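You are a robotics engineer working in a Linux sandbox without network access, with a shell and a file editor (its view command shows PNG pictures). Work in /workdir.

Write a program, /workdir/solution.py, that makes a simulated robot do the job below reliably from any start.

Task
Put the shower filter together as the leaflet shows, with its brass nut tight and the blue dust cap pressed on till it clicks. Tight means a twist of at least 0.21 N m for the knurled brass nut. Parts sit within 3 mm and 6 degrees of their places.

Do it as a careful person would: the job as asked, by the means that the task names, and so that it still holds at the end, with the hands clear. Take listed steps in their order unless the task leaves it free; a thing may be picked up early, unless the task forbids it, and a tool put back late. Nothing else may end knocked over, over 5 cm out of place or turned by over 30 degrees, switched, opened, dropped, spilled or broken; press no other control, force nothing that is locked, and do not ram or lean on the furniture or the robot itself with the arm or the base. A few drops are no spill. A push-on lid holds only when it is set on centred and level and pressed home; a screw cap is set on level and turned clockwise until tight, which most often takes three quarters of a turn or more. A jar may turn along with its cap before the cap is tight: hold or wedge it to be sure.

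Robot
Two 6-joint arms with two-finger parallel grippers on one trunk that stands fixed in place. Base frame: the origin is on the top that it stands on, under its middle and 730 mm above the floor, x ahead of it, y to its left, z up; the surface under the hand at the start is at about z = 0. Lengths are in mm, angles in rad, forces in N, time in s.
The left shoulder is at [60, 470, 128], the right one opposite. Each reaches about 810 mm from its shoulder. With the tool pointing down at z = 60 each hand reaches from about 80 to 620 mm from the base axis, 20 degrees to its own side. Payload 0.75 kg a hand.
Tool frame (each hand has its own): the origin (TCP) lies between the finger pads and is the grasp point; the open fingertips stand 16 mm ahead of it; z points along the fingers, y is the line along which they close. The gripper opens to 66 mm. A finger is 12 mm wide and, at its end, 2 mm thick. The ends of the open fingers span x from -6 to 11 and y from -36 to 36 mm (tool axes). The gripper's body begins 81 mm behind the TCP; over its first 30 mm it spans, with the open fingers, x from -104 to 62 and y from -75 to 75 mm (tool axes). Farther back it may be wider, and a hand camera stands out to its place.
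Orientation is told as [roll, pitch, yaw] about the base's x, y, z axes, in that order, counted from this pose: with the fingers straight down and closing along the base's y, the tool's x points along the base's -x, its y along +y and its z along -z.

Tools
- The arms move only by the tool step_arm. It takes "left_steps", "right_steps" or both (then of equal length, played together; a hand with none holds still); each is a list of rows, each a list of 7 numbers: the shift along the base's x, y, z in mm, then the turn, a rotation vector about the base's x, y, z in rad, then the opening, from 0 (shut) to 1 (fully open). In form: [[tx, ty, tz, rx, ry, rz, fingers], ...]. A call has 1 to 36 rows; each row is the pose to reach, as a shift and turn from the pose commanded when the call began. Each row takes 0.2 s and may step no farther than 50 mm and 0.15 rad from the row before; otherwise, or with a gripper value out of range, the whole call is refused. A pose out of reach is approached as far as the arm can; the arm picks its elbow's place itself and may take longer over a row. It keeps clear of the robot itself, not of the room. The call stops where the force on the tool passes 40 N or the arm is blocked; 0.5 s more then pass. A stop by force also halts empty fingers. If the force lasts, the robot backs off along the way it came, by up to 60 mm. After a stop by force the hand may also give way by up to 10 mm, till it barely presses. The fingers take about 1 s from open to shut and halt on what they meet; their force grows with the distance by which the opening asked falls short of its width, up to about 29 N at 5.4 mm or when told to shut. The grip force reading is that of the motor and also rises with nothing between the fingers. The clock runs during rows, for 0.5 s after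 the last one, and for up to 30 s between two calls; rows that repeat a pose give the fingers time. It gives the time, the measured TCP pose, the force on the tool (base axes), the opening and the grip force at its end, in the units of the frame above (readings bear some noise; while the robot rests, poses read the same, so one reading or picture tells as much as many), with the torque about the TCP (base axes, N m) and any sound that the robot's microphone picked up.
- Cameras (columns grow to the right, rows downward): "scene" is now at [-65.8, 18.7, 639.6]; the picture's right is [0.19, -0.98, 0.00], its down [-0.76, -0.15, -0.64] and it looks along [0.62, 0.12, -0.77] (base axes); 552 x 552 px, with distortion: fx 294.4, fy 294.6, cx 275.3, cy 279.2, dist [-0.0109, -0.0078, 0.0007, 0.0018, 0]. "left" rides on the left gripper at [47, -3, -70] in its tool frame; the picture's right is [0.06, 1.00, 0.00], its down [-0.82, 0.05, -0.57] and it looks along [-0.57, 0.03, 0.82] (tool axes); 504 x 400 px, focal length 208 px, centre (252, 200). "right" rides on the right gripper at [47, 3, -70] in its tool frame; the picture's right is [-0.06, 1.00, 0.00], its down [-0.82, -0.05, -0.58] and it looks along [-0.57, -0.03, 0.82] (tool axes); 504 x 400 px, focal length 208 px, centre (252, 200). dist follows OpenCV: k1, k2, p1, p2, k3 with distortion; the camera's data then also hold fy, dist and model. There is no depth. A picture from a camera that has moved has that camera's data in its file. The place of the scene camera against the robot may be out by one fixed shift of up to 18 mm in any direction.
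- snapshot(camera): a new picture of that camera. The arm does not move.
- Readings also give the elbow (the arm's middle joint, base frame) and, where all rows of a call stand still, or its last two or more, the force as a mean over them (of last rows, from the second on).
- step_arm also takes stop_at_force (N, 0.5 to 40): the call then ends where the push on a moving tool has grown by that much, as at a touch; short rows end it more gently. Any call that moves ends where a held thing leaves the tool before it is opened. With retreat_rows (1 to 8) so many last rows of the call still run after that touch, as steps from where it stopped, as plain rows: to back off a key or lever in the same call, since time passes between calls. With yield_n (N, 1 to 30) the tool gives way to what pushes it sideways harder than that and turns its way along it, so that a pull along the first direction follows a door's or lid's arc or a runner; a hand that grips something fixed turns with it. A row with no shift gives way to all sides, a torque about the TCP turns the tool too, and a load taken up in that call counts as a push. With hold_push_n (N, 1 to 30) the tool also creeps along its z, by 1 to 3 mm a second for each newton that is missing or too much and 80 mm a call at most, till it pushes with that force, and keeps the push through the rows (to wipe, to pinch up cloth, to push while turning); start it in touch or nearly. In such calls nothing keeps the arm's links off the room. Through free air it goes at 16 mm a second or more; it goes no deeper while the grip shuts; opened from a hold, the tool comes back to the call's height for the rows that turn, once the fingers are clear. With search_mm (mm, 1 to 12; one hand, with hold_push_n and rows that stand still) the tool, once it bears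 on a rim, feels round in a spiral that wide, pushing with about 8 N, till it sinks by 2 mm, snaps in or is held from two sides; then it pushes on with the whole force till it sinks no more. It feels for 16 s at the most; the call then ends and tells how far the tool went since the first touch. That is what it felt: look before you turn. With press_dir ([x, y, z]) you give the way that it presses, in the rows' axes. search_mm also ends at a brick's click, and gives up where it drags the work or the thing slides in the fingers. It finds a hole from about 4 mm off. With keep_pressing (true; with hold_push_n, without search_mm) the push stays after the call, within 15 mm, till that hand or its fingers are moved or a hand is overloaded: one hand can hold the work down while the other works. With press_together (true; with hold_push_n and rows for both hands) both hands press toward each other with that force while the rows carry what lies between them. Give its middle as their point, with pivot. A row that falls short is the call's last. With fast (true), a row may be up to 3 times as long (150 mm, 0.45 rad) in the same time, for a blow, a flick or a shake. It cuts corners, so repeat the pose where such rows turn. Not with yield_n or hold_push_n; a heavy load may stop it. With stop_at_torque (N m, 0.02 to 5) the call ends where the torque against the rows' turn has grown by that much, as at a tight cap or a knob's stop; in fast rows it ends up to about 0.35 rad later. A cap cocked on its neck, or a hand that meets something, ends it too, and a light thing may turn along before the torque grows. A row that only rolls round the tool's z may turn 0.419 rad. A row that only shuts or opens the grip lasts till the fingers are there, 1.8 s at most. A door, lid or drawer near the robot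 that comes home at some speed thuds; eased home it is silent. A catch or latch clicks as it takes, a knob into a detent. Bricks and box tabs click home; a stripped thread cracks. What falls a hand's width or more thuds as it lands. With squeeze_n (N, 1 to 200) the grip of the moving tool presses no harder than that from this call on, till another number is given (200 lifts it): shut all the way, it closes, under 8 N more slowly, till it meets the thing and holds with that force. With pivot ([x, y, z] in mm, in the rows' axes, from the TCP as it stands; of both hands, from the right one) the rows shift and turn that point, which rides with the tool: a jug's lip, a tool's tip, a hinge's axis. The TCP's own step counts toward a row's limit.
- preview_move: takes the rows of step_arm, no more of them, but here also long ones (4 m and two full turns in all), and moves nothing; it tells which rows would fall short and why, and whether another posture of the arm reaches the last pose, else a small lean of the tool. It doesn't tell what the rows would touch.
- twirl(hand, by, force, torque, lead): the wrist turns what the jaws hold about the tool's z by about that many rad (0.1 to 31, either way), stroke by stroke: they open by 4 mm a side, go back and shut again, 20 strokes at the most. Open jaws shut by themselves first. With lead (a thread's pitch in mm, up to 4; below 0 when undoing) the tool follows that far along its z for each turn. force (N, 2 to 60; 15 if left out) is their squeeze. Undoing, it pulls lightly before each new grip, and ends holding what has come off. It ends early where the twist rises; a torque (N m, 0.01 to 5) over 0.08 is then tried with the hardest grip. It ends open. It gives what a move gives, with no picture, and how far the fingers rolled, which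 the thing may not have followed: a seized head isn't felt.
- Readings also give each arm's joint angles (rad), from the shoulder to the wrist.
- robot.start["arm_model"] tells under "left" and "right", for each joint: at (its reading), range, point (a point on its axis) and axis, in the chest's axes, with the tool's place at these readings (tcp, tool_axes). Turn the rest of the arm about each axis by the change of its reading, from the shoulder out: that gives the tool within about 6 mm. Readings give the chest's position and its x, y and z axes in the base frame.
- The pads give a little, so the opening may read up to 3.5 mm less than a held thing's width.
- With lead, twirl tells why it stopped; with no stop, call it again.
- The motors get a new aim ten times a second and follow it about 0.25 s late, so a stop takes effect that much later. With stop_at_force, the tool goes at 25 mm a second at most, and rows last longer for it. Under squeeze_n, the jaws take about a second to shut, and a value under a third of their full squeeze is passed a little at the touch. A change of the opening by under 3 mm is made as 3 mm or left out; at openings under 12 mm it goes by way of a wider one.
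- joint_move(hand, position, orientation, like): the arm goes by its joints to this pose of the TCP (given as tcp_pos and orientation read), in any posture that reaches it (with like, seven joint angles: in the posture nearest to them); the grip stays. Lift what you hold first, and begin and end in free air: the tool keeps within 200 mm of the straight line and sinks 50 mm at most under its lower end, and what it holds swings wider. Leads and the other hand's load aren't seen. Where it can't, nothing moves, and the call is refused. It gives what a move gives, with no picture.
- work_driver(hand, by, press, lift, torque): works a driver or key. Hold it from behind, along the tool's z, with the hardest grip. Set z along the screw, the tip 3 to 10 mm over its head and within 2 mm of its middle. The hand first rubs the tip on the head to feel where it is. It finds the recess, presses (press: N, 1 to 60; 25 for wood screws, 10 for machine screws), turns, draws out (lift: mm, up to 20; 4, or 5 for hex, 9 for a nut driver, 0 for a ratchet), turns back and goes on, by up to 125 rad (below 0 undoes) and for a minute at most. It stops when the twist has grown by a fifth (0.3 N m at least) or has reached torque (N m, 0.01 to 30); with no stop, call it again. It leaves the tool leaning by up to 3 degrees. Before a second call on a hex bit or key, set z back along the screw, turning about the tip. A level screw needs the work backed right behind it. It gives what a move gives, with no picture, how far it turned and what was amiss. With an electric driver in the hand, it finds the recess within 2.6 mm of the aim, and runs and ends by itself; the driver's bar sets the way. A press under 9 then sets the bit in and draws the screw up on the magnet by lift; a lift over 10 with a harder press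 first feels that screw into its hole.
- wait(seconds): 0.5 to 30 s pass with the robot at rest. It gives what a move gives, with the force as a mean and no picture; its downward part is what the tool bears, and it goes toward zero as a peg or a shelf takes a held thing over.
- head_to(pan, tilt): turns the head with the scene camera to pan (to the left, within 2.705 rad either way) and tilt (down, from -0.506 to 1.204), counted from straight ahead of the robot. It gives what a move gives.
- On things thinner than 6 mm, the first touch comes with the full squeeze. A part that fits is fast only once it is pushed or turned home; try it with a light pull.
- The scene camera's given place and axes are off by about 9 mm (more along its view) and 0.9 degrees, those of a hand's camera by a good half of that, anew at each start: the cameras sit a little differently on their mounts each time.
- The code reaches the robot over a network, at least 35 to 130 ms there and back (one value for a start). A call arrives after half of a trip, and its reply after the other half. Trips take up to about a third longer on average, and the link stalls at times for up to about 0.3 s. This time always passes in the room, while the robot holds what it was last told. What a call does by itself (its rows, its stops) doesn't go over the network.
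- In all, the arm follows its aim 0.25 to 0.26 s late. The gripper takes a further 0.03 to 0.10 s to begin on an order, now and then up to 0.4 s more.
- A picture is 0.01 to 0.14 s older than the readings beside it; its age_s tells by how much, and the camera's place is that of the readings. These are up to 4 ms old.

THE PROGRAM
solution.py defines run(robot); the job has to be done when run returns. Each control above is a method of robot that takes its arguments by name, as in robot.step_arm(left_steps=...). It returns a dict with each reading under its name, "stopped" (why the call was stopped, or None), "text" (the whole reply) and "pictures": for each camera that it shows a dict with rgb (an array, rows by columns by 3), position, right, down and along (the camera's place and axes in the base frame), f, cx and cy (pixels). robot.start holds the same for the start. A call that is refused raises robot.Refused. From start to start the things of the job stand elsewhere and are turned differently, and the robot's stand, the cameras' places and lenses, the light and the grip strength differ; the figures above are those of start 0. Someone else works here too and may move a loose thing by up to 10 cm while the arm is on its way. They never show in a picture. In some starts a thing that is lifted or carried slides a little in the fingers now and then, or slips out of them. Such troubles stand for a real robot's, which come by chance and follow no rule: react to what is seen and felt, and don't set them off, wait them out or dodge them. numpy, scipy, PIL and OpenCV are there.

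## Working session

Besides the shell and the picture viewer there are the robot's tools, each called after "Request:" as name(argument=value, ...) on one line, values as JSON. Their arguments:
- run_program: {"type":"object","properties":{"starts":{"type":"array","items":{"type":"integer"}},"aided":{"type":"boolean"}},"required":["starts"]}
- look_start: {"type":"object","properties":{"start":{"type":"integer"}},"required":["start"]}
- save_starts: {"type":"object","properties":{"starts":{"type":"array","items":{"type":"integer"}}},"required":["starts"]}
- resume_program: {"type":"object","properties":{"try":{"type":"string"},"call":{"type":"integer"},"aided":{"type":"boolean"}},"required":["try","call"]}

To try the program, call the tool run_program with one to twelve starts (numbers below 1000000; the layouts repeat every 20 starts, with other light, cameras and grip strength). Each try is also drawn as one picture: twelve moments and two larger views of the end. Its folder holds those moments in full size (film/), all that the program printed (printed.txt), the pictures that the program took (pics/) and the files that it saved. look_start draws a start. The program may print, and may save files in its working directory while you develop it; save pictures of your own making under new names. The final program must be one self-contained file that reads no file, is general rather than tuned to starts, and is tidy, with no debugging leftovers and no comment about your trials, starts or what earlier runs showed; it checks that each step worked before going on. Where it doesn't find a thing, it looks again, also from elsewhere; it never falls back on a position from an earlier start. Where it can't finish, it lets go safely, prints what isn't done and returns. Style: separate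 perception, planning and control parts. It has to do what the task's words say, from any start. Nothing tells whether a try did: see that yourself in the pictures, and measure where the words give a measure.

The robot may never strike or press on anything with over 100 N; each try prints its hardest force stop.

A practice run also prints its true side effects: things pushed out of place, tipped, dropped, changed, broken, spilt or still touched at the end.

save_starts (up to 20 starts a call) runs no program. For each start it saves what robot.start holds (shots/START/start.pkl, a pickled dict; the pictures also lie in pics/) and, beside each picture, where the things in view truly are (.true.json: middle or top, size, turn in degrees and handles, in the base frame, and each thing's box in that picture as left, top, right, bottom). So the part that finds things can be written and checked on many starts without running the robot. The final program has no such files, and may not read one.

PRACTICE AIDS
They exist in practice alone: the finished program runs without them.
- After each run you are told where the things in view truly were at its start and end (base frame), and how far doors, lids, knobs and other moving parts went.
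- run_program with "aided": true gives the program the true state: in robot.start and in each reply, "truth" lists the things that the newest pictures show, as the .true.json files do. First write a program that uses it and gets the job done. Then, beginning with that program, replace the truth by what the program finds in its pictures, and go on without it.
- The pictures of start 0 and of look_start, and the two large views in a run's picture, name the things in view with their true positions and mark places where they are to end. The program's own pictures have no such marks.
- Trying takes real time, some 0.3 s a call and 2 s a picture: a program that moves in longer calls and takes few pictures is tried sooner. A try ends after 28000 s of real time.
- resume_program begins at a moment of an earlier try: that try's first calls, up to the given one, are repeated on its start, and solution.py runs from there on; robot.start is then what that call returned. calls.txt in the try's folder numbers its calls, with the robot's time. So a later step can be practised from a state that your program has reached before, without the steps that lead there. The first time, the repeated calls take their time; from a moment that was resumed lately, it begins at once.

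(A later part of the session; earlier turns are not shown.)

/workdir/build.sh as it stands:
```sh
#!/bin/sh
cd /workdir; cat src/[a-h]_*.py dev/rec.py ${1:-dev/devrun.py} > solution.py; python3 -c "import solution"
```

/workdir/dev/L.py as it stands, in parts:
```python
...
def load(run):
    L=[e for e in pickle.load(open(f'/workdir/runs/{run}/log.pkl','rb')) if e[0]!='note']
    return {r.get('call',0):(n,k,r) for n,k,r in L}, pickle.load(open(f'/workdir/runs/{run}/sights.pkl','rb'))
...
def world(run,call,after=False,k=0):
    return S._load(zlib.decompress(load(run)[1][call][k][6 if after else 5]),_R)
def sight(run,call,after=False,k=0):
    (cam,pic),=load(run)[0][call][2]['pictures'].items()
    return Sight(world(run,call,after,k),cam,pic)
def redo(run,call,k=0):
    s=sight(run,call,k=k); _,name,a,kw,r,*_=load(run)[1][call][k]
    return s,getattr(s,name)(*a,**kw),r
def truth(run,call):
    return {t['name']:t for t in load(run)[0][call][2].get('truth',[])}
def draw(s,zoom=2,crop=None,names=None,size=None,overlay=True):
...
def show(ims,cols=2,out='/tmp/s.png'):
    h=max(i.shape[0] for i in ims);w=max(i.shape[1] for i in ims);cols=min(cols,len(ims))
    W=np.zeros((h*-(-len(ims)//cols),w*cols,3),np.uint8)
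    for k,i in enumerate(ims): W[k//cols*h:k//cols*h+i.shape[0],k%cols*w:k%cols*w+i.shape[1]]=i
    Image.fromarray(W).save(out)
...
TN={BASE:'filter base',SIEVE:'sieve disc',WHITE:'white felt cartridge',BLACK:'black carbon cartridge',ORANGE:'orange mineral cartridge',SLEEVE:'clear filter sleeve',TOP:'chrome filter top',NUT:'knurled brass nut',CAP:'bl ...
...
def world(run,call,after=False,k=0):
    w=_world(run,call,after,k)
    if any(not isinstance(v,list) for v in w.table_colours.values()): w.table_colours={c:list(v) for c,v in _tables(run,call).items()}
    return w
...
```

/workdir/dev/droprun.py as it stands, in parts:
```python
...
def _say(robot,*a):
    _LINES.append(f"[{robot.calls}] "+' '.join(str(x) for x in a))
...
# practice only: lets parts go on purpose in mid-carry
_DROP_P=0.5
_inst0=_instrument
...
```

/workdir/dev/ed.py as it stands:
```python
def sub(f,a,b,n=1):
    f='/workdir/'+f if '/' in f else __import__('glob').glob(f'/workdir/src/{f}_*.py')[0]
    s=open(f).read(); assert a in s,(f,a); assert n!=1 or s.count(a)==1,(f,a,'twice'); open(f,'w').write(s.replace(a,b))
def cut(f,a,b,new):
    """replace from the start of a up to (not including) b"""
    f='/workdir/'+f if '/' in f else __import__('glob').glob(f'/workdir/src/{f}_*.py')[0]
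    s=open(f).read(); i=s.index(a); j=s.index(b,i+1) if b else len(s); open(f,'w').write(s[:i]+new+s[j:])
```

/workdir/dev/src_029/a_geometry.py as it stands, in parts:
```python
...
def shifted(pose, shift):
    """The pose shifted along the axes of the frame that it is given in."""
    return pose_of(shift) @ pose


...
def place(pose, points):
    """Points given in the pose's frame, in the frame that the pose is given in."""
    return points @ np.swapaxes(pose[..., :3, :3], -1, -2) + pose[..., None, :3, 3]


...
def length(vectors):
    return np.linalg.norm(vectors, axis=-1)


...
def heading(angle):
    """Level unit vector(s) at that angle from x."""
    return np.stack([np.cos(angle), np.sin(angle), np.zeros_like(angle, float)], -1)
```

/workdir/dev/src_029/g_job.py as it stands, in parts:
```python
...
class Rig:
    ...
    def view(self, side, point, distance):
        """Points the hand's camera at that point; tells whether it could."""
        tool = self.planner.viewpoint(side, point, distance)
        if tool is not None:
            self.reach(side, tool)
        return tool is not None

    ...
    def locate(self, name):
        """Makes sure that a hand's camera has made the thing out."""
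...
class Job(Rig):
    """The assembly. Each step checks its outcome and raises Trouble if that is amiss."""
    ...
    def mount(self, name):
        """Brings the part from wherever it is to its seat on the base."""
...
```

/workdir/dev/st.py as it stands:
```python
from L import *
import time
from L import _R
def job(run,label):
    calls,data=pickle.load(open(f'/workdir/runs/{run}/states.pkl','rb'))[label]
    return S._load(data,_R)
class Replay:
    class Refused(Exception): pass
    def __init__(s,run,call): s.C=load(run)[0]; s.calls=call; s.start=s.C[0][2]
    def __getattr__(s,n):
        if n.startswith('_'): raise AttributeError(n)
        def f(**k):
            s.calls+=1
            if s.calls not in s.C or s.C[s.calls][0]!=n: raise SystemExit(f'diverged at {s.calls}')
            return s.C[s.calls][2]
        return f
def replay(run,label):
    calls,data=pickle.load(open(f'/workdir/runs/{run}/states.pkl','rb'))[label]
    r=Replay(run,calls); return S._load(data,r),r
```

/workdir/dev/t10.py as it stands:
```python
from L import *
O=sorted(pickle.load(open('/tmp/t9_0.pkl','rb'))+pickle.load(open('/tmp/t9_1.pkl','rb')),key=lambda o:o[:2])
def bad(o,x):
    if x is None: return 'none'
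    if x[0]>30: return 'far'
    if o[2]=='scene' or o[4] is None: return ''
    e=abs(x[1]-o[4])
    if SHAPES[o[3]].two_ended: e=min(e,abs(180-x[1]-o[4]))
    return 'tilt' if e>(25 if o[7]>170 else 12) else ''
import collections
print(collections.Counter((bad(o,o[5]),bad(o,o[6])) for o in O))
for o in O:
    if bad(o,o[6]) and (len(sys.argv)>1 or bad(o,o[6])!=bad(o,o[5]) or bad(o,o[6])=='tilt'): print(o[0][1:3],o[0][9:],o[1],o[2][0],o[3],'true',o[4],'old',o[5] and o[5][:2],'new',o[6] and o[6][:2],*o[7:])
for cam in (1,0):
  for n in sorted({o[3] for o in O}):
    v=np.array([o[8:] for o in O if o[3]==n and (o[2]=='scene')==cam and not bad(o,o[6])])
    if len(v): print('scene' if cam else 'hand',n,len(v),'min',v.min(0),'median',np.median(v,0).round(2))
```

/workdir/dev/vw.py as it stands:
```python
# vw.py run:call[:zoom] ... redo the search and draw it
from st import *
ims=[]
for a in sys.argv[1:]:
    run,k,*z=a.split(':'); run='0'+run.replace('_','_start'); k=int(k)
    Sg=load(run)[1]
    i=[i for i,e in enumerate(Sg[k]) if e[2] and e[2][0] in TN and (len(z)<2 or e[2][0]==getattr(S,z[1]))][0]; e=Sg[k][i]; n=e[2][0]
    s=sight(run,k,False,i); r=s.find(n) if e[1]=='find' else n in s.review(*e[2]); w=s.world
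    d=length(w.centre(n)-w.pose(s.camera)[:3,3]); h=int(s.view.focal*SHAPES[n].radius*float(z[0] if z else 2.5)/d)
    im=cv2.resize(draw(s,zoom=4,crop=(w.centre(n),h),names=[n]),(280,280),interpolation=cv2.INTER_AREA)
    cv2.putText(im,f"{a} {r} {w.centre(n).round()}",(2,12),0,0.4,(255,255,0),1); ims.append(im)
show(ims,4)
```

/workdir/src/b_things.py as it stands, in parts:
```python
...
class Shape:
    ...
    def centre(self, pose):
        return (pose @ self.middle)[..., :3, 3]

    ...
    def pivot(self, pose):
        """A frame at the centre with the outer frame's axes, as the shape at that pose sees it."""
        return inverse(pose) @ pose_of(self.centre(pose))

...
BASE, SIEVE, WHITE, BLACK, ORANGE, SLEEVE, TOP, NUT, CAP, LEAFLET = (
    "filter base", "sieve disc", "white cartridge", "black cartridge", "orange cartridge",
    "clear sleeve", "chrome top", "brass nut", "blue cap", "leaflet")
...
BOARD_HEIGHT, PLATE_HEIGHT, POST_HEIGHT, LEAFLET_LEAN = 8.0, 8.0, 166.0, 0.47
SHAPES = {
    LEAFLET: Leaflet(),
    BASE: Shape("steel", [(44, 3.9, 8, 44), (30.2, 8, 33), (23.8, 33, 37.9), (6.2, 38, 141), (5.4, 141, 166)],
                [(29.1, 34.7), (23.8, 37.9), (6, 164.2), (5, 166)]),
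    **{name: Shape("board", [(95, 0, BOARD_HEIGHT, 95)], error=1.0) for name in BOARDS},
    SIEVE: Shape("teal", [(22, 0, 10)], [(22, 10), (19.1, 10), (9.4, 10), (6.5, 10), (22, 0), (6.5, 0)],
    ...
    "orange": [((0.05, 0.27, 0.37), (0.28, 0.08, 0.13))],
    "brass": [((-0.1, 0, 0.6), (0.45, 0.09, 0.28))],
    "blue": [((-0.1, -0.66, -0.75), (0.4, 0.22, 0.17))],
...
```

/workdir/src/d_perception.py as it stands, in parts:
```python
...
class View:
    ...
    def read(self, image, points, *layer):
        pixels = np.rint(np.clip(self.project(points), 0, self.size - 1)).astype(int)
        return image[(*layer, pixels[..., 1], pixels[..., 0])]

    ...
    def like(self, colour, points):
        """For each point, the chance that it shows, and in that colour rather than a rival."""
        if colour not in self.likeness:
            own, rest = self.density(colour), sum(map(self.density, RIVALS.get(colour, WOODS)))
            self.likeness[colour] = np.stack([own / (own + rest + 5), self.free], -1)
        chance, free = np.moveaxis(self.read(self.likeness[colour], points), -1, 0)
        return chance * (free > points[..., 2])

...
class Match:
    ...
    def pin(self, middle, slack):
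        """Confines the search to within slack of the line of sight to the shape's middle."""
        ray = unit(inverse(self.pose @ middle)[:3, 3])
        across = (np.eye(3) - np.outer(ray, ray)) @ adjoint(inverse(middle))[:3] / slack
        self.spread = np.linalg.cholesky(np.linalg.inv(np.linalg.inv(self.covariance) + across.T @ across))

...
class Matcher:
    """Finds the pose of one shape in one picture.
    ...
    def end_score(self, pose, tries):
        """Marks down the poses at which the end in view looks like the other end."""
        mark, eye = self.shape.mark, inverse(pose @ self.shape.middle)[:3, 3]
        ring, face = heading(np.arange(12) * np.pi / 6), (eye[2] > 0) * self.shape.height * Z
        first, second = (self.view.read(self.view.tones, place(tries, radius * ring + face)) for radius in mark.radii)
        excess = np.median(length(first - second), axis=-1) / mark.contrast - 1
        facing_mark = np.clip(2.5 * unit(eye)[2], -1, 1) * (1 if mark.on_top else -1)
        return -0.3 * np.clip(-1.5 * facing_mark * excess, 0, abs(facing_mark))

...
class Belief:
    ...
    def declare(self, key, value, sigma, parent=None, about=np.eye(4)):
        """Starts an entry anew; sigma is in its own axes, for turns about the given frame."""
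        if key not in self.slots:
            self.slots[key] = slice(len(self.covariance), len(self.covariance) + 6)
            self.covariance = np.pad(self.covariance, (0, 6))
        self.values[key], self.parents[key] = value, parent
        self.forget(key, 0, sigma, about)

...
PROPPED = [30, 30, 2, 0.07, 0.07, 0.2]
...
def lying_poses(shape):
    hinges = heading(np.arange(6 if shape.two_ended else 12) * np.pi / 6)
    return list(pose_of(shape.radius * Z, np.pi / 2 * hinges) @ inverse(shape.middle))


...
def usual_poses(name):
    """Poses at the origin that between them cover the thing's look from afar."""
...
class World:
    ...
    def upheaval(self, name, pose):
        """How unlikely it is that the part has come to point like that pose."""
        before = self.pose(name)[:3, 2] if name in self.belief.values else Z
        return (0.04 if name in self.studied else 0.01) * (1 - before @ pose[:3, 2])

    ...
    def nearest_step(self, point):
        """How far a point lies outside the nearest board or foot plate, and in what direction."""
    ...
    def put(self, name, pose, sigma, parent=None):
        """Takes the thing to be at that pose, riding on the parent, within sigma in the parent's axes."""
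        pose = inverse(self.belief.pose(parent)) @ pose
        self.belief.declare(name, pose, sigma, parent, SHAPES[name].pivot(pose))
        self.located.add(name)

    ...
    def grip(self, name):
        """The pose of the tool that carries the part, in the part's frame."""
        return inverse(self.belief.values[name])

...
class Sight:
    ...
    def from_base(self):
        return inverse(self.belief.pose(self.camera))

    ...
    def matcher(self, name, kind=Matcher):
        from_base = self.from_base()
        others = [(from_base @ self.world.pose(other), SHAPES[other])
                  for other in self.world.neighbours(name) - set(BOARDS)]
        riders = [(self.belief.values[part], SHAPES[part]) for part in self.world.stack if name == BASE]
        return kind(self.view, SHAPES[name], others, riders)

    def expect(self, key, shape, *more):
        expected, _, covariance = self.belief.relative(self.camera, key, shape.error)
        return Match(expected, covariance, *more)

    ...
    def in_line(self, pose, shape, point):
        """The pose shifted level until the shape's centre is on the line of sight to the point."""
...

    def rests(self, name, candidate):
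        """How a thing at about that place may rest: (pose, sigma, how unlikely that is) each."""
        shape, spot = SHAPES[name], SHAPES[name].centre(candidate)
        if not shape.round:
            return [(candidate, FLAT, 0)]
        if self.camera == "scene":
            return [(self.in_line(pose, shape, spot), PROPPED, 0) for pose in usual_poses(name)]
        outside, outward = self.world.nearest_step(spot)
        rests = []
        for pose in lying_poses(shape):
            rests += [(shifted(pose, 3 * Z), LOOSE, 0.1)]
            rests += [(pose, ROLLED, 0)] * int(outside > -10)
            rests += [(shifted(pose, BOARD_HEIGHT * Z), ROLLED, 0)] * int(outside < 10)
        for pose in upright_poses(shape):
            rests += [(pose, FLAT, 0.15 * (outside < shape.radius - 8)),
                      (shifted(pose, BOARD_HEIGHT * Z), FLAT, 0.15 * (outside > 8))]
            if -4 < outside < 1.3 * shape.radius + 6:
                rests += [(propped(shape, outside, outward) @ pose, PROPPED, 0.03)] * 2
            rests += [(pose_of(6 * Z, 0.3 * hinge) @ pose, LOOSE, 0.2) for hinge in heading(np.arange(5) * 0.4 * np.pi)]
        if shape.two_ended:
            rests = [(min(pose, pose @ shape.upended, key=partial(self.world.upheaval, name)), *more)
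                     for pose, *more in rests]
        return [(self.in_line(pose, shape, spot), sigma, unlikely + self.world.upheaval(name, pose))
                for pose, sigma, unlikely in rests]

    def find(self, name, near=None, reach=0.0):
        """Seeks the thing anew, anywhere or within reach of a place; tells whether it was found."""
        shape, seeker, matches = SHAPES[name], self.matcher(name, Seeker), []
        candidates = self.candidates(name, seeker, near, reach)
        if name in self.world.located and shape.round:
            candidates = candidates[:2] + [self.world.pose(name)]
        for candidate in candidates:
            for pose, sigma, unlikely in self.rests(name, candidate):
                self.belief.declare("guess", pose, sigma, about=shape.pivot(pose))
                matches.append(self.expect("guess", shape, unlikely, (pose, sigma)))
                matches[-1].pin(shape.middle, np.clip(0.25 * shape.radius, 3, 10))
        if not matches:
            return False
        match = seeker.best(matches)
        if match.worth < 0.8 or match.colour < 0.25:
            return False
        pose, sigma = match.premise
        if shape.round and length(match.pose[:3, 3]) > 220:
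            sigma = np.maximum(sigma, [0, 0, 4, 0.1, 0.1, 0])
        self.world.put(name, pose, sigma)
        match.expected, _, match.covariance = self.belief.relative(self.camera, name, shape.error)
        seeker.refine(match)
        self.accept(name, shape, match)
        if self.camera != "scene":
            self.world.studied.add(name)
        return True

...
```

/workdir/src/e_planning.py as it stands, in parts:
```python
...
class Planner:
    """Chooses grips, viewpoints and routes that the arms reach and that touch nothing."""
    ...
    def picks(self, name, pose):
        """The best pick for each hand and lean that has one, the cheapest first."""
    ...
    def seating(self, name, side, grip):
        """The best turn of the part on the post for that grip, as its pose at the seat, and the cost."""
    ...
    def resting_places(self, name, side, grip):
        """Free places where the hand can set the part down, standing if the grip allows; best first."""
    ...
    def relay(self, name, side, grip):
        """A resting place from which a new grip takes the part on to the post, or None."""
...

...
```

```bash
cd /workdir; cat > dev/k2.py <<'EOF'
from L import *
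O=pickle.load(open('/tmp/kinds_0.pkl','rb'))+pickle.load(open('/tmp/kinds_1.pkl','rb'))
def good(o,f):
    t=np.nan_to_num(f['tilt']); e=abs(t-o[3])
    if SHAPES[o[2]].two_ended: e=min(e,abs(180-t-o[3]))
    return e<25
def worth(f,a=1,c=.5,s=.5,e=1): return a*f['edge']+c*f['con']+s*f['sup']+e*f['es']-f['bur']-.01*f['sur']**2-f['unl']-0.01*(1-f['kind'])
print(len(O),sum(not any(good(o,f) for f in o[4]) for o in O))
for a,c,s,e in [(1,.5,.5,1),(1,.5,1,1),(.5,.5,1,1),(0,.5,1.5,1),(.5,.5,1,.5),(.5,.3,1,1),(.5,.8,1,1),(.7,.5,.8,1)]:
    M=[]
    for o in O:
        g=[worth(f,a,c,s,e) for f in o[4] if good(o,f)]; b=[worth(f,a,c,s,e) for f in o[4] if not good(o,f)]
        if g and b: M.append(max(g)-max(b))
    M=np.array(M); print(a,c,s,e,len(M),(M<0).sum(),(M<.05).sum(),(M<.1).sum(),np.median(M).round(2))
w=tuple(map(float,sys.argv[1:])) or (1,.5,.5,1)
for o in O:
    b=max(o[4],key=lambda f:worth(f,*w))
    if not good(o,b):
        print(o[0][1:3],o[0][9:],o[1],o[2],o[3],'d%d'%b['d'],*['%s%d w%.2f e%.2f c%.2f s%.2f n%.2f f%.1f|'%('*'*bool(good(o,f)),np.nan_to_num(f['tilt']),worth(f,*w),f['edge'],f['con'],f['sup'],f['es'],f['face']) for f in o[4] if f is b or good(o,f)])
EOF
dev/py k2.py .5 .5 1 1
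```

```text
305 0
1 0.5 0.5 1 305 7 20 32 0.52
1 0.5 1 1 305 6 11 14 0.65
0.5 0.5 1 1 305 2 6 11 0.54
0 0.5 1.5 1 305 3 7 8 0.57
0.5 0.5 1 0.5 305 4 6 14 0.53
0.5 0.3 1 1 305 1 5 11 0.52
0.5 0.8 1 1 305 2 7 12 0.56
0.7 0.5 0.8 1 305 2 7 17 0.53
27 30 558 blue cap 90 d216 0 w1.18 e0.48 c0.85 s0.51 n-0.00 f0.9| *90 w1.11 e0.39 c0.92 s0.48 n-0.00 f0.1|
29 6 208 brass nut 90 d143 32 w1.15 e0.50 c0.81 s0.74 n0.00 f0.0| *90 w1.14 e0.42 c0.42 s0.73 n0.00 f-0.8|
```

```bash
cd /workdir; sed -i 's/^for a,c,s,e in .*/for a,c,s,e in [(1,.5,1.5,1),(1,.5,2,1),(1,.5,2,1.5),(1,.5,2.5,2)]:/' dev/k2.py; dev/py k2.py 1 .5 2 1.5
```

```text
305 0
1 0.5 1.5 1 305 6 12 13 0.81
1 0.5 2 1 305 6 13 13 0.96
1 0.5 2 1.5 305 2 13 13 0.97
1 0.5 2.5 2 305 2 13 13 1.14
27 30 558 blue cap 90 d216 0 w1.93 e0.48 c0.85 s0.51 n-0.00 f0.9| *90 w1.78 e0.39 c0.92 s0.48 n-0.00 f0.1|
29 6 208 brass nut 90 d143 32 w2.14 e0.50 c0.81 s0.74 n0.00 f0.0| *90 w2.08 e0.42 c0.42 s0.73 n0.00 f-0.8|
```

```bash
cd /workdir; cat > /tmp/e2.py <<'EOF'
from ed import *
sub('d','return -0.3 * np.clip(-1.5 * facing_mark','return -0.45 * np.clip(-1.5 * facing_mark')
sub('d','(0.04 if name in self.studied else 0.01)','(0.08 if name in self.studied else 0.02)')
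cut('d','    def find(self, name, near','        pose, sigma = match.premise','''    def guesses(self, name, candidates):
        """Matches for all the ways to rest at these places, in groups: standing, lying and upended."""
        shape, groups = SHAPES[name], {}
        for candidate in candidates:
            for pose, sigma, unlikely in self.rests(name, candidate):
                self.belief.declare("guess", pose, sigma, about=shape.pivot(pose))
                match = self.expect("guess", shape, unlikely, (pose, sigma))
                match.pin(shape.middle, np.clip(0.25 * shape.radius, 3, 10))
                groups.setdefault(round(pose[2, 2]), []).append(match)
        return groups.values()

    def find(self, name, near=None, reach=0.0):
        """Seeks the thing anew, anywhere or within reach of a place; tells whether it was found."""
        shape, seeker = SHAPES[name], self.matcher(name, Seeker)
        candidates = self.candidates(name, seeker, near, reach)
        if name in self.world.located and shape.round:
            candidates = candidates[:2] + [self.world.pose(name)]
        matches = [match for match in map(seeker.best, self.guesses(name, candidates))
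                   if match.worth > 0.8 and match.colour > 0.25]
        if not matches:
            return False
        match = max(matches, key=lambda match: match.worth + 1.5 * match.support)
''')
EOF
dev/py /tmp/e2.py; ./build.sh; cat > /tmp/q.py <<'EOF'
from st import *
best=Matcher.best
def spy(self,matches):
    m=best(self,matches)
    if isinstance(self,Seeker) and self.shape is SHAPES[SIEVE]: print('   ',round(m.premise[0][2,2]),np.round([m.worth,m.colour,m.support,m.score],2))
    return m
Matcher.best=spy
ims=[]
for run,k in [('029_start6',378),('029_start6',386),('029_start6',407),('029_start8',275)]:
    s=sight(run,k); print(run,k,load(run)[1][k][0][:4],truth(run,k).get(TN[SIEVE],{}).get('centre'),s.world.centre(SIEVE))
    s,r,_=redo(run,k); print(r)
    ims.append(cv2.resize(draw(s,zoom=4,crop=(truth(run,k)[TN[SIEVE]]['centre'],60),names=[SIEVE]),(280,280),interpolation=cv2.INTER_AREA))
show(ims,4)
EOF
dev/py /tmp/q.py
```

```text
029_start6 378 ('left', 'review', ('sieve disc', {'sieve disc': [7, 7, 0.3, 0.003, 0.003, 0.15]}), {}) [241.0, 265.0, 30.0] [242.11 269.5   24.12]
    0 [1.13 0.14 0.81 0.73]
    1 [0.53 0.8  0.39 0.65]
    -1 [0.63 0.81 0.43 0.62]
{'white cartridge', 'orange cartridge'}
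029_start6 386 ('left', 'review', ('sieve disc', {'sieve disc': [7, 7, 0.3, 0.003, 0.003, 0.15]}), {}) [241.0, 265.0, 30.0] [241.41 268.94  25.63]
    0 [1.12 0.14 0.8  0.73]
    1 [0.56 0.8  0.41 0.67]
    -1 [0.66 0.81 0.46 0.67]
{'white cartridge', 'orange cartridge'}
029_start6 407 ('left', 'review', ('sieve disc', {'sieve disc': [7, 7, 0.3, 0.003, 0.003, 0.15]}), {}) [241.0, 265.0, 30.0] [241.56 269.98  28.24]
    0 [1.2  0.24 0.82 0.79]
    1 [0.6  0.79 0.44 0.71]
    -1 [0.67 0.84 0.41 0.66]
{'white cartridge', 'orange cartridge'}
029_start8 275 ('right', 'review', ('sieve disc', {'sieve disc': [7, 7, 0.3, 0.003, 0.003, 0.15]}), {}) [206.0, -187.0, 30.0] [ 213.21 -180.48   28.12]
    0 [1.19 0.19 0.86 0.76]
    1 [0.86 0.9  0.47 0.82]
    -1 [0.72 0.82 0.36 0.68]
{'filter base', 'sieve disc', 'clear sleeve', 'board'}
```

View /tmp/s.png

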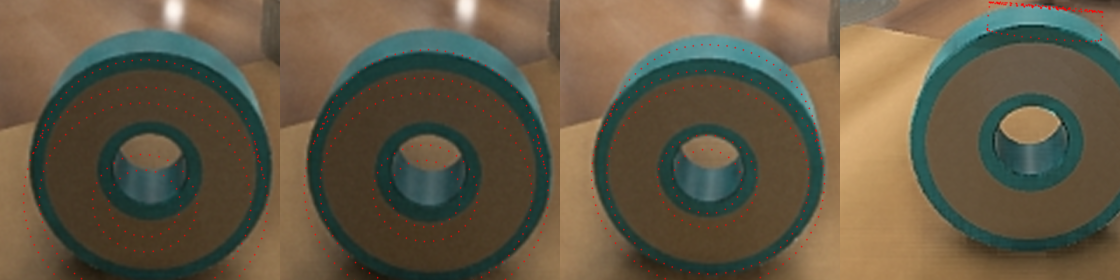

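```bash
cd /workdir; cat > /tmp/e3.py <<'EOF'
from ed import *
sub('d','if match.worth > 0.8 and match.colour > 0.25]','if match.worth > 0.8 and match.colour > (0.1 if match.support > 0.7 else 0.25)]')
EOF
dev/py /tmp/e3.py; ./build.sh; cd dev; time (./py t9.py '027*,028*,029*' 0 & ./py t9.py '027*,028*,029*' 1; wait); ./py t10.py | cut -c1-150
```

```text
Counter({('', ''): 706, ('none', 'none'): 131, ('tilt', ''): 26, ('far', 'none'): 13, ('far', 'far'): 7, ('far', ''): 5, ('tilt', 'tilt'): 4, ('none',
27 20 49 l sieve disc true 90 old None new (434, 94) 712 0.28 0.18 0.38
27 20 51 l sieve disc true 90 old (796, 90) new None 0 -0.08 0.1 0.43
27 20 54 r sieve disc true 90 old (826, 82) new None 0 0.24 0.0 0.45
27 20 57 r sieve disc true 90 old (834, 98) new None 0 0.23 0.01 0.45
27 20 61 r sieve disc true 90 old (819, 86) new None 0 0.41 0.06 0.47
27 20 65 r sieve disc true 90 old (831, 100) new None 0 0.22 0.0 0.36
27 20 77 l sieve disc true 90 old (318, 92) new None 0 0 0 0
27 20 80 r sieve disc true 90 old (412, 103) new None 0 -0.26 0.04 0.6
27 20 89 l sieve disc true 90 old (322, 89) new None 0 0 0 0
27 20 92 r sieve disc true 90 old (446, 104) new None 0 -0.19 0.03 0.73
27 20 105 l sieve disc true 90 old (321, 39) new None 0 0 0 0
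27 20 108 r sieve disc true 90 old (414, 106) new None 0 -0.28 0.07 0.52
27 24 31 s sieve disc true 15 old (129, 3) new None 0 -0.08 0.17 0.0
27 24 35 l sieve disc true 15 old (142, 3) new None 0 0 0 0
27 30 558 r blue cap true 90 old (11, 0) new (11, 0) 210 0.7 0.75 0.48
27 36 239 r clear sleeve true 0 old (22, 23) new (25, 26) 145 1.13 0.87 0.74
29 13 474 s brass nut true 90 old (23, 6) new None 0 0.79 0.4 0.46
29 6 141 l sieve disc true 0 old (23, 95) new (22, 90) 147 -0.0 0.12 0.24
29 6 208 r brass nut true 90 old (26, 32) new (30, 32) 142 1.02 0.85 0.76
29 8 278 s sieve disc true 90 old (16, 4) new None 0 0.72 0.6 0.52
scene black cartridge 26 min [1.02 0.89 0.48] median [1.56 0.96 0.94]
scene blue cap 34 min [0.96 0.49 0.62] median [1.44 0.84 0.85]
scene brass nut 36 min [0.85 0.56 0.59] median [1.37 0.88 0.87]
scene chrome top 34 min [1.02 0.78 0.52] median [1.47 0.98 0.69]
scene clear sleeve 22 min [0.7  0.45 0.49] median [1.11 1.   0.64]
scene filter base 20 min [1.06 0.87 0.67] median [1.33 0.95 0.85]
scene orange cartridge 24 min [1.17 0.9  0.68] median [1.49 0.93 0.88]
scene sieve disc 35 min [0.93 0.84 0.54] median [1.26 0.96 0.64]
scene white cartridge 22 min [1.48 0.93 0.84] median [1.67 0.97 0.92]
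hand black cartridge 39 min [0.69 0.64 0.36] median [1.57 0.97 0.88]
hand blue cap 89 min [0.33 0.22 0.28] median [0.69 0.79 0.46]
hand brass nut 94 min [0.31 0.11 0.37] median [1.14 0.81 0.7 ]
hand chrome top 54 min [0.46 0.37 0.27] median [0.87 0.99 0.44]
hand clear sleeve 34 min [0.46 0.38 0.34] median [1.3  0.94 0.83]
hand orange cartridge 26 min [1.37 0.89 0.74] median [1.54 0.96 0.84]
hand sieve disc 123 min [0.31 0.25 0.3 ] median [0.71 0.62 0.47]
hand white cartridge 29 min [1.54 0.93 0.81] median [1.7  0.99 0.89]
real	9m19.857s
user	17m28.574s
sys	0m4.616s
```

```bash
cd /workdir; cat > /tmp/e4.py <<'EOF'
from ed import *
sub('d','''            return [(self.in_line(pose, shape, spot), PROPPED, 0) for pose in usual_poses(name)]
        outside, outward = self.world.nearest_step(spot)
        rests = []
        for pose in lying_poses(shape):''','''            rests = [(pose, PROPPED, 0.2 * (pose[2, 2] < 0.5)) for pose in [np.eye(4), *lying_poses(shape)]]
            return [(self.in_line(shifted(pose, BOARD_HEIGHT / 2 * Z), shape, spot), *more) for pose, *more in rests]
        outside, outward = self.world.nearest_step(spot)
        rests = []
        for pose in lying_poses(shape):''')
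sub('d','''        return (0.08 if name in self.studied else 0.02) * (1 - before @ pose[:3, 2])
''','''        return 0.02 * (1 - pose[2, 2]) + (0.06 if name in self.studied else 0.03) * (1 - before @ pose[:3, 2])
''')
EOF
dev/py /tmp/e4.py; ./build.sh; dev/py vw.py 29_6:141:2 27_36:239:3 29_6:208:2.5 27_30:558:3
```

```text
(no output)
```

View /tmp/s.png

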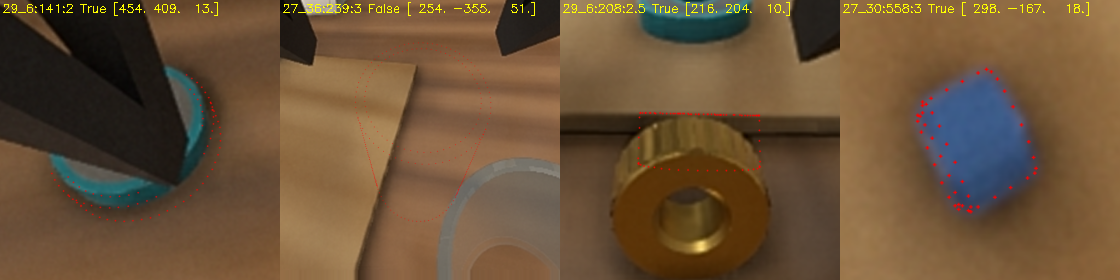

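```bash
cd /workdir; cat > /tmp/q.py <<'EOF'
from st import *
O=pickle.load(open('/tmp/kinds_0.pkl','rb'))+pickle.load(open('/tmp/kinds_1.pkl','rb'))
for run,k,N,t,fits in O:
    if N==NUT and t>80 and t<100:
        f=[f for f in fits if f['kind']==0][0]
        if abs(f['face'])<0.5: continue
        s=sight(run,k,True); P=s.from_base()@f['P']
        pts=10.5*heading(np.arange(12)*np.pi/6)+(f['face']>0)*11.9*Z
        v=s.view.read(s.view.tones,place(P,pts))
        print(run,k,np.median(v,0),v.std(0),s.view.like('brass',place(P,pts)).mean().round(2))
EOF
dev/py /tmp/q.py
```

```text
027_start37 406 [-0.99  0.26  1.12] [0.05 0.01 0.07] 0.01
029_start13 268 [-0.81  0.26  1.07] [0.06 0.01 0.05] 0.02
029_start13 273 [-1.04  0.25  1.1 ] [0.06 0.01 0.05] 0.01
029_start13 466 [-0.91  0.25  1.07] [0.09 0.02 0.07] 0.03
029_start13 484 [-0.95  0.27  1.09] [0.11 0.01 0.05] 0.01
029_start6 90 [-0.65  0.19  1.01] [0.08 0.01 0.07] 0.2
029_start6 98 [-0.65  0.19  1.09] [0.03 0.01 0.04] 0.17
029_start6 106 [-0.8   0.2   1.08] [0.07 0.01 0.07] 0.09
029_start6 208 [-0.86  0.26  1.11] [0.04 0.02 0.05] 0.02
029_start6 217 [-0.93  0.24  1.16] [0.06 0.02 0.06] 0.01
029_start6 331 [-0.89  0.25  1.06] [0.1  0.02 0.07] 0.04
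029_start6 339 [-0.89  0.26  1.14] [0.04 0.01 0.06] 0.01
029_start6 344 [-0.91  0.24  1.05] [0.09 0.02 0.06] 0.04
029_start6 352 [-0.87  0.26  1.12] [0.05 0.01 0.04] 0.01
029_start6 357 [-0.85  0.25  1.04] [0.09 0.02 0.06] 0.05
```

```bash
cd /workdir; cat > /tmp/e5.py <<'EOF'
from ed import *
sub('b','"brass": [((-0.1, 0, 0.6), (0.45, 0.09, 0.28))],','"brass": [((-0.1, 0, 0.6), (0.45, 0.09, 0.28)), ((-0.85, 0.24, 1.08), (0.25, 0.06, 0.12))],')
EOF
dev/py /tmp/e5.py; ./build.sh; grep -n "neither" runs/029*/trace.txt | cut -c1-120 | awk 'NR%2==1' | head -20; dev/py hy.py NUT 29_6:208 | cut -c1-200
```

```text
runs/029_start13/trace.txt:67:[205] TROUBLE neither hand can take the blue cap where it is
runs/029_start13/trace.txt:80:[218] TROUBLE neither hand can take the blue cap where it is
runs/029_start13/trace.txt:95:[237] TROUBLE neither hand can take the blue cap where it is
runs/029_start13/trace.txt:120:[318] TROUBLE neither hand can take the sieve disc where it is
runs/029_start13/trace.txt:130:[344] TROUBLE neither hand can take the sieve disc where it is
runs/029_start13/trace.txt:140:[370] TROUBLE neither hand can take the sieve disc where it is
runs/029_start13/trace.txt:150:[396] TROUBLE neither hand can take the sieve disc where it is
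runs/029_start13/trace.txt:160:[406] TROUBLE neither hand can take the chrome top where it is
runs/029_start13/trace.txt:170:[416] TROUBLE neither hand can take the chrome top where it is
runs/029_start13/trace.txt:180:[426] TROUBLE neither hand can take the chrome top where it is
runs/029_start13/trace.txt:190:[436] TROUBLE neither hand can take the chrome top where it is
29_6:208 | 1: w0.89 edge0.26 con0.93 sup0.47 sur1.5 end0.00 | 0: w1.17 edge0.41 con0.91 sup0.72 sur0.7 end0.00
```

```bash
cd /workdir; cat > /tmp/q.py <<'EOF'
from st import *
import time
for N,k in ((CAP,205),(CAP,218),(SIEVE,318),(TOP,406)):
    Sg=load('029_start13')[1]; k=max(j for j in Sg if j<=k); w=world('029_start13',k,1,len(Sg[k])-1); pl=Planner(w)
    print(N,k,w.centre(N),w.pose(N)[:3,2],{n:w.centre(n).round() for n in w.located if length(w.centre(n)-w.centre(N))<130 and n!=N})
    t=time.time(); P=pl.picks(N,w.pose(N))
    for p in P: print('  ',p.side,round(np.degrees(np.arccos(-p.grip[2,2]))),round(p.cost,2),pl.seating(N,p.side,p.grip)[1],pl.relay(N,p.side,p.grip) is not None,len(pl.resting_places(N,p.side,p.grip)))
EOF
dev/py /tmp/q.py
```

```text
blue cap 205 [ 232.04 -210.71   13.52] [-0.04  1.    0.05] {'clear sleeve': array([ 256., -101.,   55.]), 'board': array([ 284., -181.,    4.])}
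blue cap 218 [ 231.93 -210.84   13.66] [-0.05  1.    0.07] {'clear sleeve': array([ 256., -101.,   55.]), 'board': array([ 284., -181.,    4.])}
sieve disc 318 [225.44 224.94  24.29] [ 0.41  0.91 -0.04] {'filter base': array([214., 104.,   6.]), 'orange cartridge': array([184., 224.,  11.]), 'white cartridge': array([273., 235.,  17.])}
chrome top 406 [ 127.69 -348.65   31.97] [ 0.75 -0.66 -0.01] {}
```

```bash
cd /workdir; cp dev/droprun.py dev/nutrun.py; sed -i 's/^_DROP_P=0.5/_DROP_P=0.25/' dev/nutrun.py; cat >> dev/nutrun.py <<'EOF'

_inst1=_instrument
def _instrument(robot):
    _inst1(robot); mount=Job.mount; done=[]
    def m(job,name):
        if name==NUT and not done:
            done.append(1); job.locate(NUT); w=job.world; w.put(NUT,w.pose(NUT)@SHAPES[NUT].upended,[1,1,1,.02,.02,.02]); _say(robot,'FLIP')
        return mount(job,name)
    Job.mount=m
EOF
./build.sh dev/nutrun.py
```

```text
(no output)
```

Request:
run_program(starts=[1,2,3,4], aided=true)

```text
start 1: the program ran to its end; ended at 1696 s after 879 calls; force stops 0; side effects: none; picture: runs/030_start1/film.png
truly, at the start (base frame, mm): filter base middle [335.0, 15.0, 83.0], turned -131.0 degrees; sieve disc middle [343.0, 330.0, 13.0], turned -118.0 degrees; white felt cartridge middle [271.0, 177.0, 12.0], turned 13.0 degrees; black carbon cartridge middle [253.0, 369.0, 20.0], turned 173.0 degrees; orange mineral cartridge middle [398.0, 214.0, 20.0], turned 94.0 degrees; clear filter sleeve middle [333.0, -162.0, 55.0], turned 140.0 degrees; chrome filter top middle [430.0, -118.0, 14.0], turned 159.0 degrees; knurled brass nut middle [454.0, -213.0, 6.0], turned 124.0 degrees; blue dust cap middle [217.0, -249.0, 8.0], turned -94.0 degrees; housing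 board middle [335.0, -230.0, 4.0], turned -90.0 degrees; cartridge board middle [323.0, 298.0, 4.0], turned -96.0 degrees; shower filter leaflet middle [592.0, 74.0, 133.0], turned -90.0 degrees
truly, at the end (base frame, mm): filter base middle [337.0, 19.0, 83.0], turned -132.0 degrees; sieve disc middle [340.0, 21.0, 44.0], turned -155.0 degrees; white felt cartridge middle [339.0, 22.0, 61.0], turned -102.0 degrees; black carbon cartridge middle [340.0, 21.0, 85.0], turned -162.0 degrees; orange mineral cartridge middle [340.0, 21.0, 109.0], turned 88.0 degrees; clear filter sleeve middle [339.0, 22.0, 81.0], turned 150.0 degrees; chrome filter top middle [340.0, 21.0, 132.0], turned 127.0 degrees; knurled brass nut middle [339.0, 21.0, 148.0], turned 20.0 degrees; blue dust cap middle [339.0, 21.0, 165.0], turned -74.0 degrees; cartridge board middle [323.0, 298.0, 4.0], turned -96.0 degrees; housing board middle [335.0, -230.0, 4.0], turned -90.0 degrees
The nut is tight: it bore a twist of 0.39 N m.
The cap has clicked home.
107:white cartridge slipped out of the left hand 336:brass nut lies otherwise than it seemed 340:" 372:brass nut has slid in the fingers 456:" 477:brass nut doesn't sit on its seat 658:left arm was stopped (stopped in row 22 (left hand): the tor 660:brass nut doesn't show where it should be 717:left arm was stopped (stopped in row 12 (left hand): the tor cpu 245

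start 2: the program ran to its end; ended at 885 s after 409 calls; force stops 0; side effects: sf carbon on the floor; picture: runs/030_start2/film.png
truly, at the start (base frame, mm): filter base middle [376.0, 46.0, 83.0], turned 99.0 degrees; sieve disc middle [384.0, 391.0, 13.0], turned -148.0 degrees; white felt cartridge middle [269.0, 247.0, 20.0], turned -36.0 degrees; black carbon cartridge middle [257.0, 342.0, 20.0], turned -155.0 degrees; orange mineral cartridge middle [407.0, 234.0, 20.0], turned 37.0 degrees; clear filter sleeve middle [391.0, -401.0, 27.0], turned -174.0 degrees; chrome filter top middle [249.0, -191.0, 18.0], turned 9.0 degrees; knurled brass nut middle [363.0, -107.0, 6.0], turned 163.0 degrees; blue dust cap middle [194.0, -271.0, 8.0], turned -7.0 degrees; housing board middle [334.0, -250.0, 4.0], turned -87.0 degrees; cartridge board middle [332.0, 323.0, 4.0], turned -87.0 degrees; shower filter leaflet middle [616.0, 24.0, 133.0], turned -91.0 degrees
truly, at the end (base frame, mm): filter base middle [375.0, 45.0, 83.0], turned 99.0 degrees; sieve disc middle [376.0, 43.0, 44.0], turned 161.0 degrees; white felt cartridge middle [376.0, 42.0, 61.0], turned -42.0 degrees; orange mineral cartridge middle [407.0, 234.0, 20.0], turned 37.0 degrees; clear filter sleeve middle [391.0, -401.0, 27.0], turned -174.0 degrees; chrome filter top middle [249.0, -191.0, 18.0], turned 9.0 degrees; knurled brass nut middle [363.0, -107.0, 6.0], turned 163.0 degrees; blue dust cap middle [194.0, -271.0, 8.0], turned -7.0 degrees; cartridge board middle [332.0, 323.0, 4.0], turned -87.0 degrees; housing board middle [334.0, -250.0, 4.0], turned -87.0 degrees
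Gave up: the black cartridge is nowhere to be seen. Not done: put the black cartridge on; put the orange cartridge on; put the clear sleeve on; put the chrome top on; put the brass nut on; tighten the nut; let go of the nut; press the cap on.
211:black cartridge slipped out of the left hand 241:black cartridge is nowhere to be seen 269:" 302:" 331:" 360:" 384:" 408:" cpu 180

start 3: the program ran to its end; ended at 1497 s after 737 calls; force stops 0; side effects: none; picture: runs/030_start3/film.png
truly, at the start (base frame, mm): filter base middle [145.0, 7.0, 83.0], turned 121.0 degrees; sieve disc middle [216.0, 204.0, 13.0], turned 106.0 degrees; white felt cartridge middle [141.0, 208.0, 20.0], turned -32.0 degrees; black carbon cartridge middle [151.0, 330.0, 20.0], turned 68.0 degrees; orange mineral cartridge middle [338.0, 260.0, 18.0], turned -97.0 degrees; clear filter sleeve middle [343.0, -380.0, 51.0], turned 19.0 degrees; chrome filter top middle [310.0, -165.0, 14.0], turned 32.0 degrees; knurled brass nut middle [112.0, -181.0, 6.0], turned 19.0 degrees; blue dust cap middle [183.0, -410.0, 8.0], turned 24.0 degrees; shower filter leaflet middle [491.0, -9.0, 133.0], turned -97.0 degrees; housing board middle [235.0, -280.0, 4.0], turned -90.0 degrees; cartridge board middle [235.0, 240.0, 4.0], turned -90.0 degrees
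truly, at the end (base frame, mm): filter base middle [150.0, 5.0, 83.0], turned 116.0 degrees; sieve disc middle [152.0, 3.0, 44.0], turned 89.0 degrees; white felt cartridge middle [151.0, 2.0, 61.0], turned -41.0 degrees; black carbon cartridge middle [152.0, 2.0, 85.0], turned 129.0 degrees; orange mineral cartridge middle [152.0, 2.0, 109.0], turned -178.0 degrees; clear filter sleeve middle [151.0, 3.0, 81.0], turned 131.0 degrees; chrome filter top middle [151.0, 3.0, 132.0], turned 75.0 degrees; knurled brass nut middle [151.0, 2.0, 148.0], turned 132.0 degrees; blue dust cap middle [151.0, 2.0, 165.0], turned -17.0 degrees; housing board middle [235.0, -280.0, 4.0], turned -90.0 degrees; cartridge board middle [235.0, 240.0, 4.0], turned -90.0 degrees
The nut is tight: it bore a twist of 0.37 N m.
The cap has clicked home.
294:brass nut lies otherwise than it seemed 321:brass nut doesn't sit on its seat 602:left arm was stopped (stopped in row 3 (left hand): the torq 672:blue cap slipped out of the right hand cpu 188

start 4: the program ran to its end; ended at 1609 s after 780 calls; force stops 1, the hardest at 40 N; side effects: none; picture: runs/030_start4/film.png
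truly, at the start (base frame, mm): filter base middle [332.0, 15.0, 83.0], turned 123.0 degrees; sieve disc middle [362.0, 409.0, 11.0], turned 136.0 degrees; white felt cartridge middle [449.0, 294.0, 12.0], turned -35.0 degrees; black carbon cartridge middle [264.0, 406.0, 20.0], turned 6.0 degrees; orange mineral cartridge middle [333.0, 165.0, 12.0], turned -5.0 degrees; clear filter sleeve middle [382.0, -359.0, 51.0], turned -156.0 degrees; chrome filter top middle [391.0, -136.0, 18.0], turned 23.0 degrees; knurled brass nut middle [406.0, -275.0, 14.0], turned -153.0 degrees; blue dust cap middle [315.0, -324.0, 16.0], turned 172.0 degrees; housing board middle [334.0, -237.0, 4.0], turned -83.0 degrees; cartridge board middle [326.0, 308.0, 4.0], turned -95.0 degrees; shower filter leaflet middle [588.0, -20.0, 133.0], turned -92.0 degrees
truly, at the end (base frame, mm): filter base middle [334.0, 16.0, 83.0], turned 124.0 degrees; sieve disc middle [336.0, 13.0, 44.0], turned -4.0 degrees; white felt cartridge middle [336.0, 13.0, 61.0], turned -69.0 degrees; black carbon cartridge middle [336.0, 13.0, 85.0], turned 49.0 degrees; orange mineral cartridge middle [336.0, 13.0, 109.0], turned -13.0 degrees; clear filter sleeve middle [336.0, 14.0, 81.0], turned 114.0 degrees; chrome filter top middle [335.0, 14.0, 132.0], turned 92.0 degrees; knurled brass nut middle [336.0, 13.0, 148.0], turned -69.0 degrees; blue dust cap middle [336.0, 13.0, 165.0], turned -73.0 degrees; cartridge board middle [326.0, 308.0, 4.0], turned -95.0 degrees; housing board middle [333.0, -236.0, 4.0], turned -83.0 degrees
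The nut is tight: it bore a twist of 0.40 N m.
The cap has clicked home.
208:clear sleeve slipped out of the right hand 217:clear sleeve lies otherwise than it seemed 294:brass nut slipped out of the right hand 335:brass nut doesn't sit on its seat 660:blue cap slipped out of the right hand 758:left arm was stopped (stopped in row 4 (left hand): the forc cpu 221
```

```bash
cd /workdir; grep -n -B6 -A3 "slipped" runs/030_start2/trace.txt | cut -c1-170; echo; tail -32 runs/030_start4/trace.txt | cut -c1-170; echo; grep -A14 -B5 "^\[658" runs/030_start1/trace.txt | cut -c1-200|head -30
```

```text
49-[194]    seated white cartridge True [ 0.1 -0.1  0.8]
50-[194] > mount black cartridge
51-[194] > fetch black cartridge
52-[208]    fetch left 42.1 lean 12 grip [-0.3 -0.2 21.1]
53-[208] > thread black cartridge left
54-[209] DROP black cartridge [363.2  61.1 212. ]
55:[211] TROUBLE the black cartridge slipped out of the left hand
56-[212] > mount black cartridge
57-[212] > fetch black cartridge
58-[227] > study black cartridge left

[661] > fetch blue cap
[664] > study blue cap left
[666]    study True
[676]    fetch left 18.4 lean 138 grip [ 4.5  0.4 -4.1]
[676] > set_down blue cap left
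[683] > fetch blue cap
[695]    fetch left 18.8 lean 49 grip [-7.5  0.4 16.6]
[695] > thread blue cap left
[701] > enter blue cap 166.0
[701] > align blue cap 166.0
[706]    align 2 [0. 0.] [-0.7 -0.3  8.1  0.8  0.7 -1.8]
[712] > align blue cap 166.0
[739]    align 2 [0. 0.] [-0.2 -0.2  6.2  0.9  1.4 -3.1]
[742]    enter [  0.5  -0.2 159.4]
[742] > release_height blue cap left
[742]    release_height 0
[744] > seated blue cap
[745]    seated blue cap True [ 0.2 -0.4  0.5]
[754]    press 12 [3.2, -5.2, 17.6] 
[755]    press 17 [2.5, -5.5, 24.1] 
[756]    press 22 [3.7, -6.3, 30.0] 
[757]    press 26 [-1.1, 1.6, 29.4] 
[758] TROUBLE the left arm was stopped (stopped in row 4 (left hand): the force on the tool passed its limit at 40 N (the readings are from after the stop); the commanded
[760] > press_cap
[760] > mount blue cap
[760] > seated blue cap
[763]    seated blue cap True [-0.2 -0.   1. ]
[772]    press 12 [4.8, -8.1, 18.3] 
[773]    press 17 [4.2, -6.0, 24.0] 
[774]    press 22 [4.6, -5.7, 32.1] snap
[776] > seated blue cap
[779]    seated blue cap True [-0.1  0.  -0.2]

[633]    grip_nut 0.7 8.0 28.8 28.4 0.03
[636] > grip_nut left 0.7
[645]    grip_nut 0.7 6.5 29.2 28.2 0.08
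[648] > grip_nut left 0.7
[657]    grip_nut 0.7 5.6 28.1 28.2
[658] TROUBLE the left arm was stopped (stopped in row 22 (left hand): the torque grew by the amount asked; the commanded pose is now the measured one) -0.04!
[659] > pull_nut left
[659] > grip_nut left 2.5
[660] TROUBLE the brass nut doesn't show where it should be
[663] > tighten
[663] > hold_base right
[672]    press 18 [7.1, 2.3, 21.4] 
[674] > grip_nut left 0.7
[680]    grip_nut 0.7 4.8 28.8 28.4 0.06
[683] > grip_nut left 0.7
[692]    grip_nut 0.7 3.8 28.8 28.6 0.06
[695] > grip_nut left 0.7
[704]    grip_nut 0.7 2.7 27.7 27.9 0.09
[707] > grip_nut left 0.7
[716]    grip_nut 0.7 2.4 28.8 28.3
```

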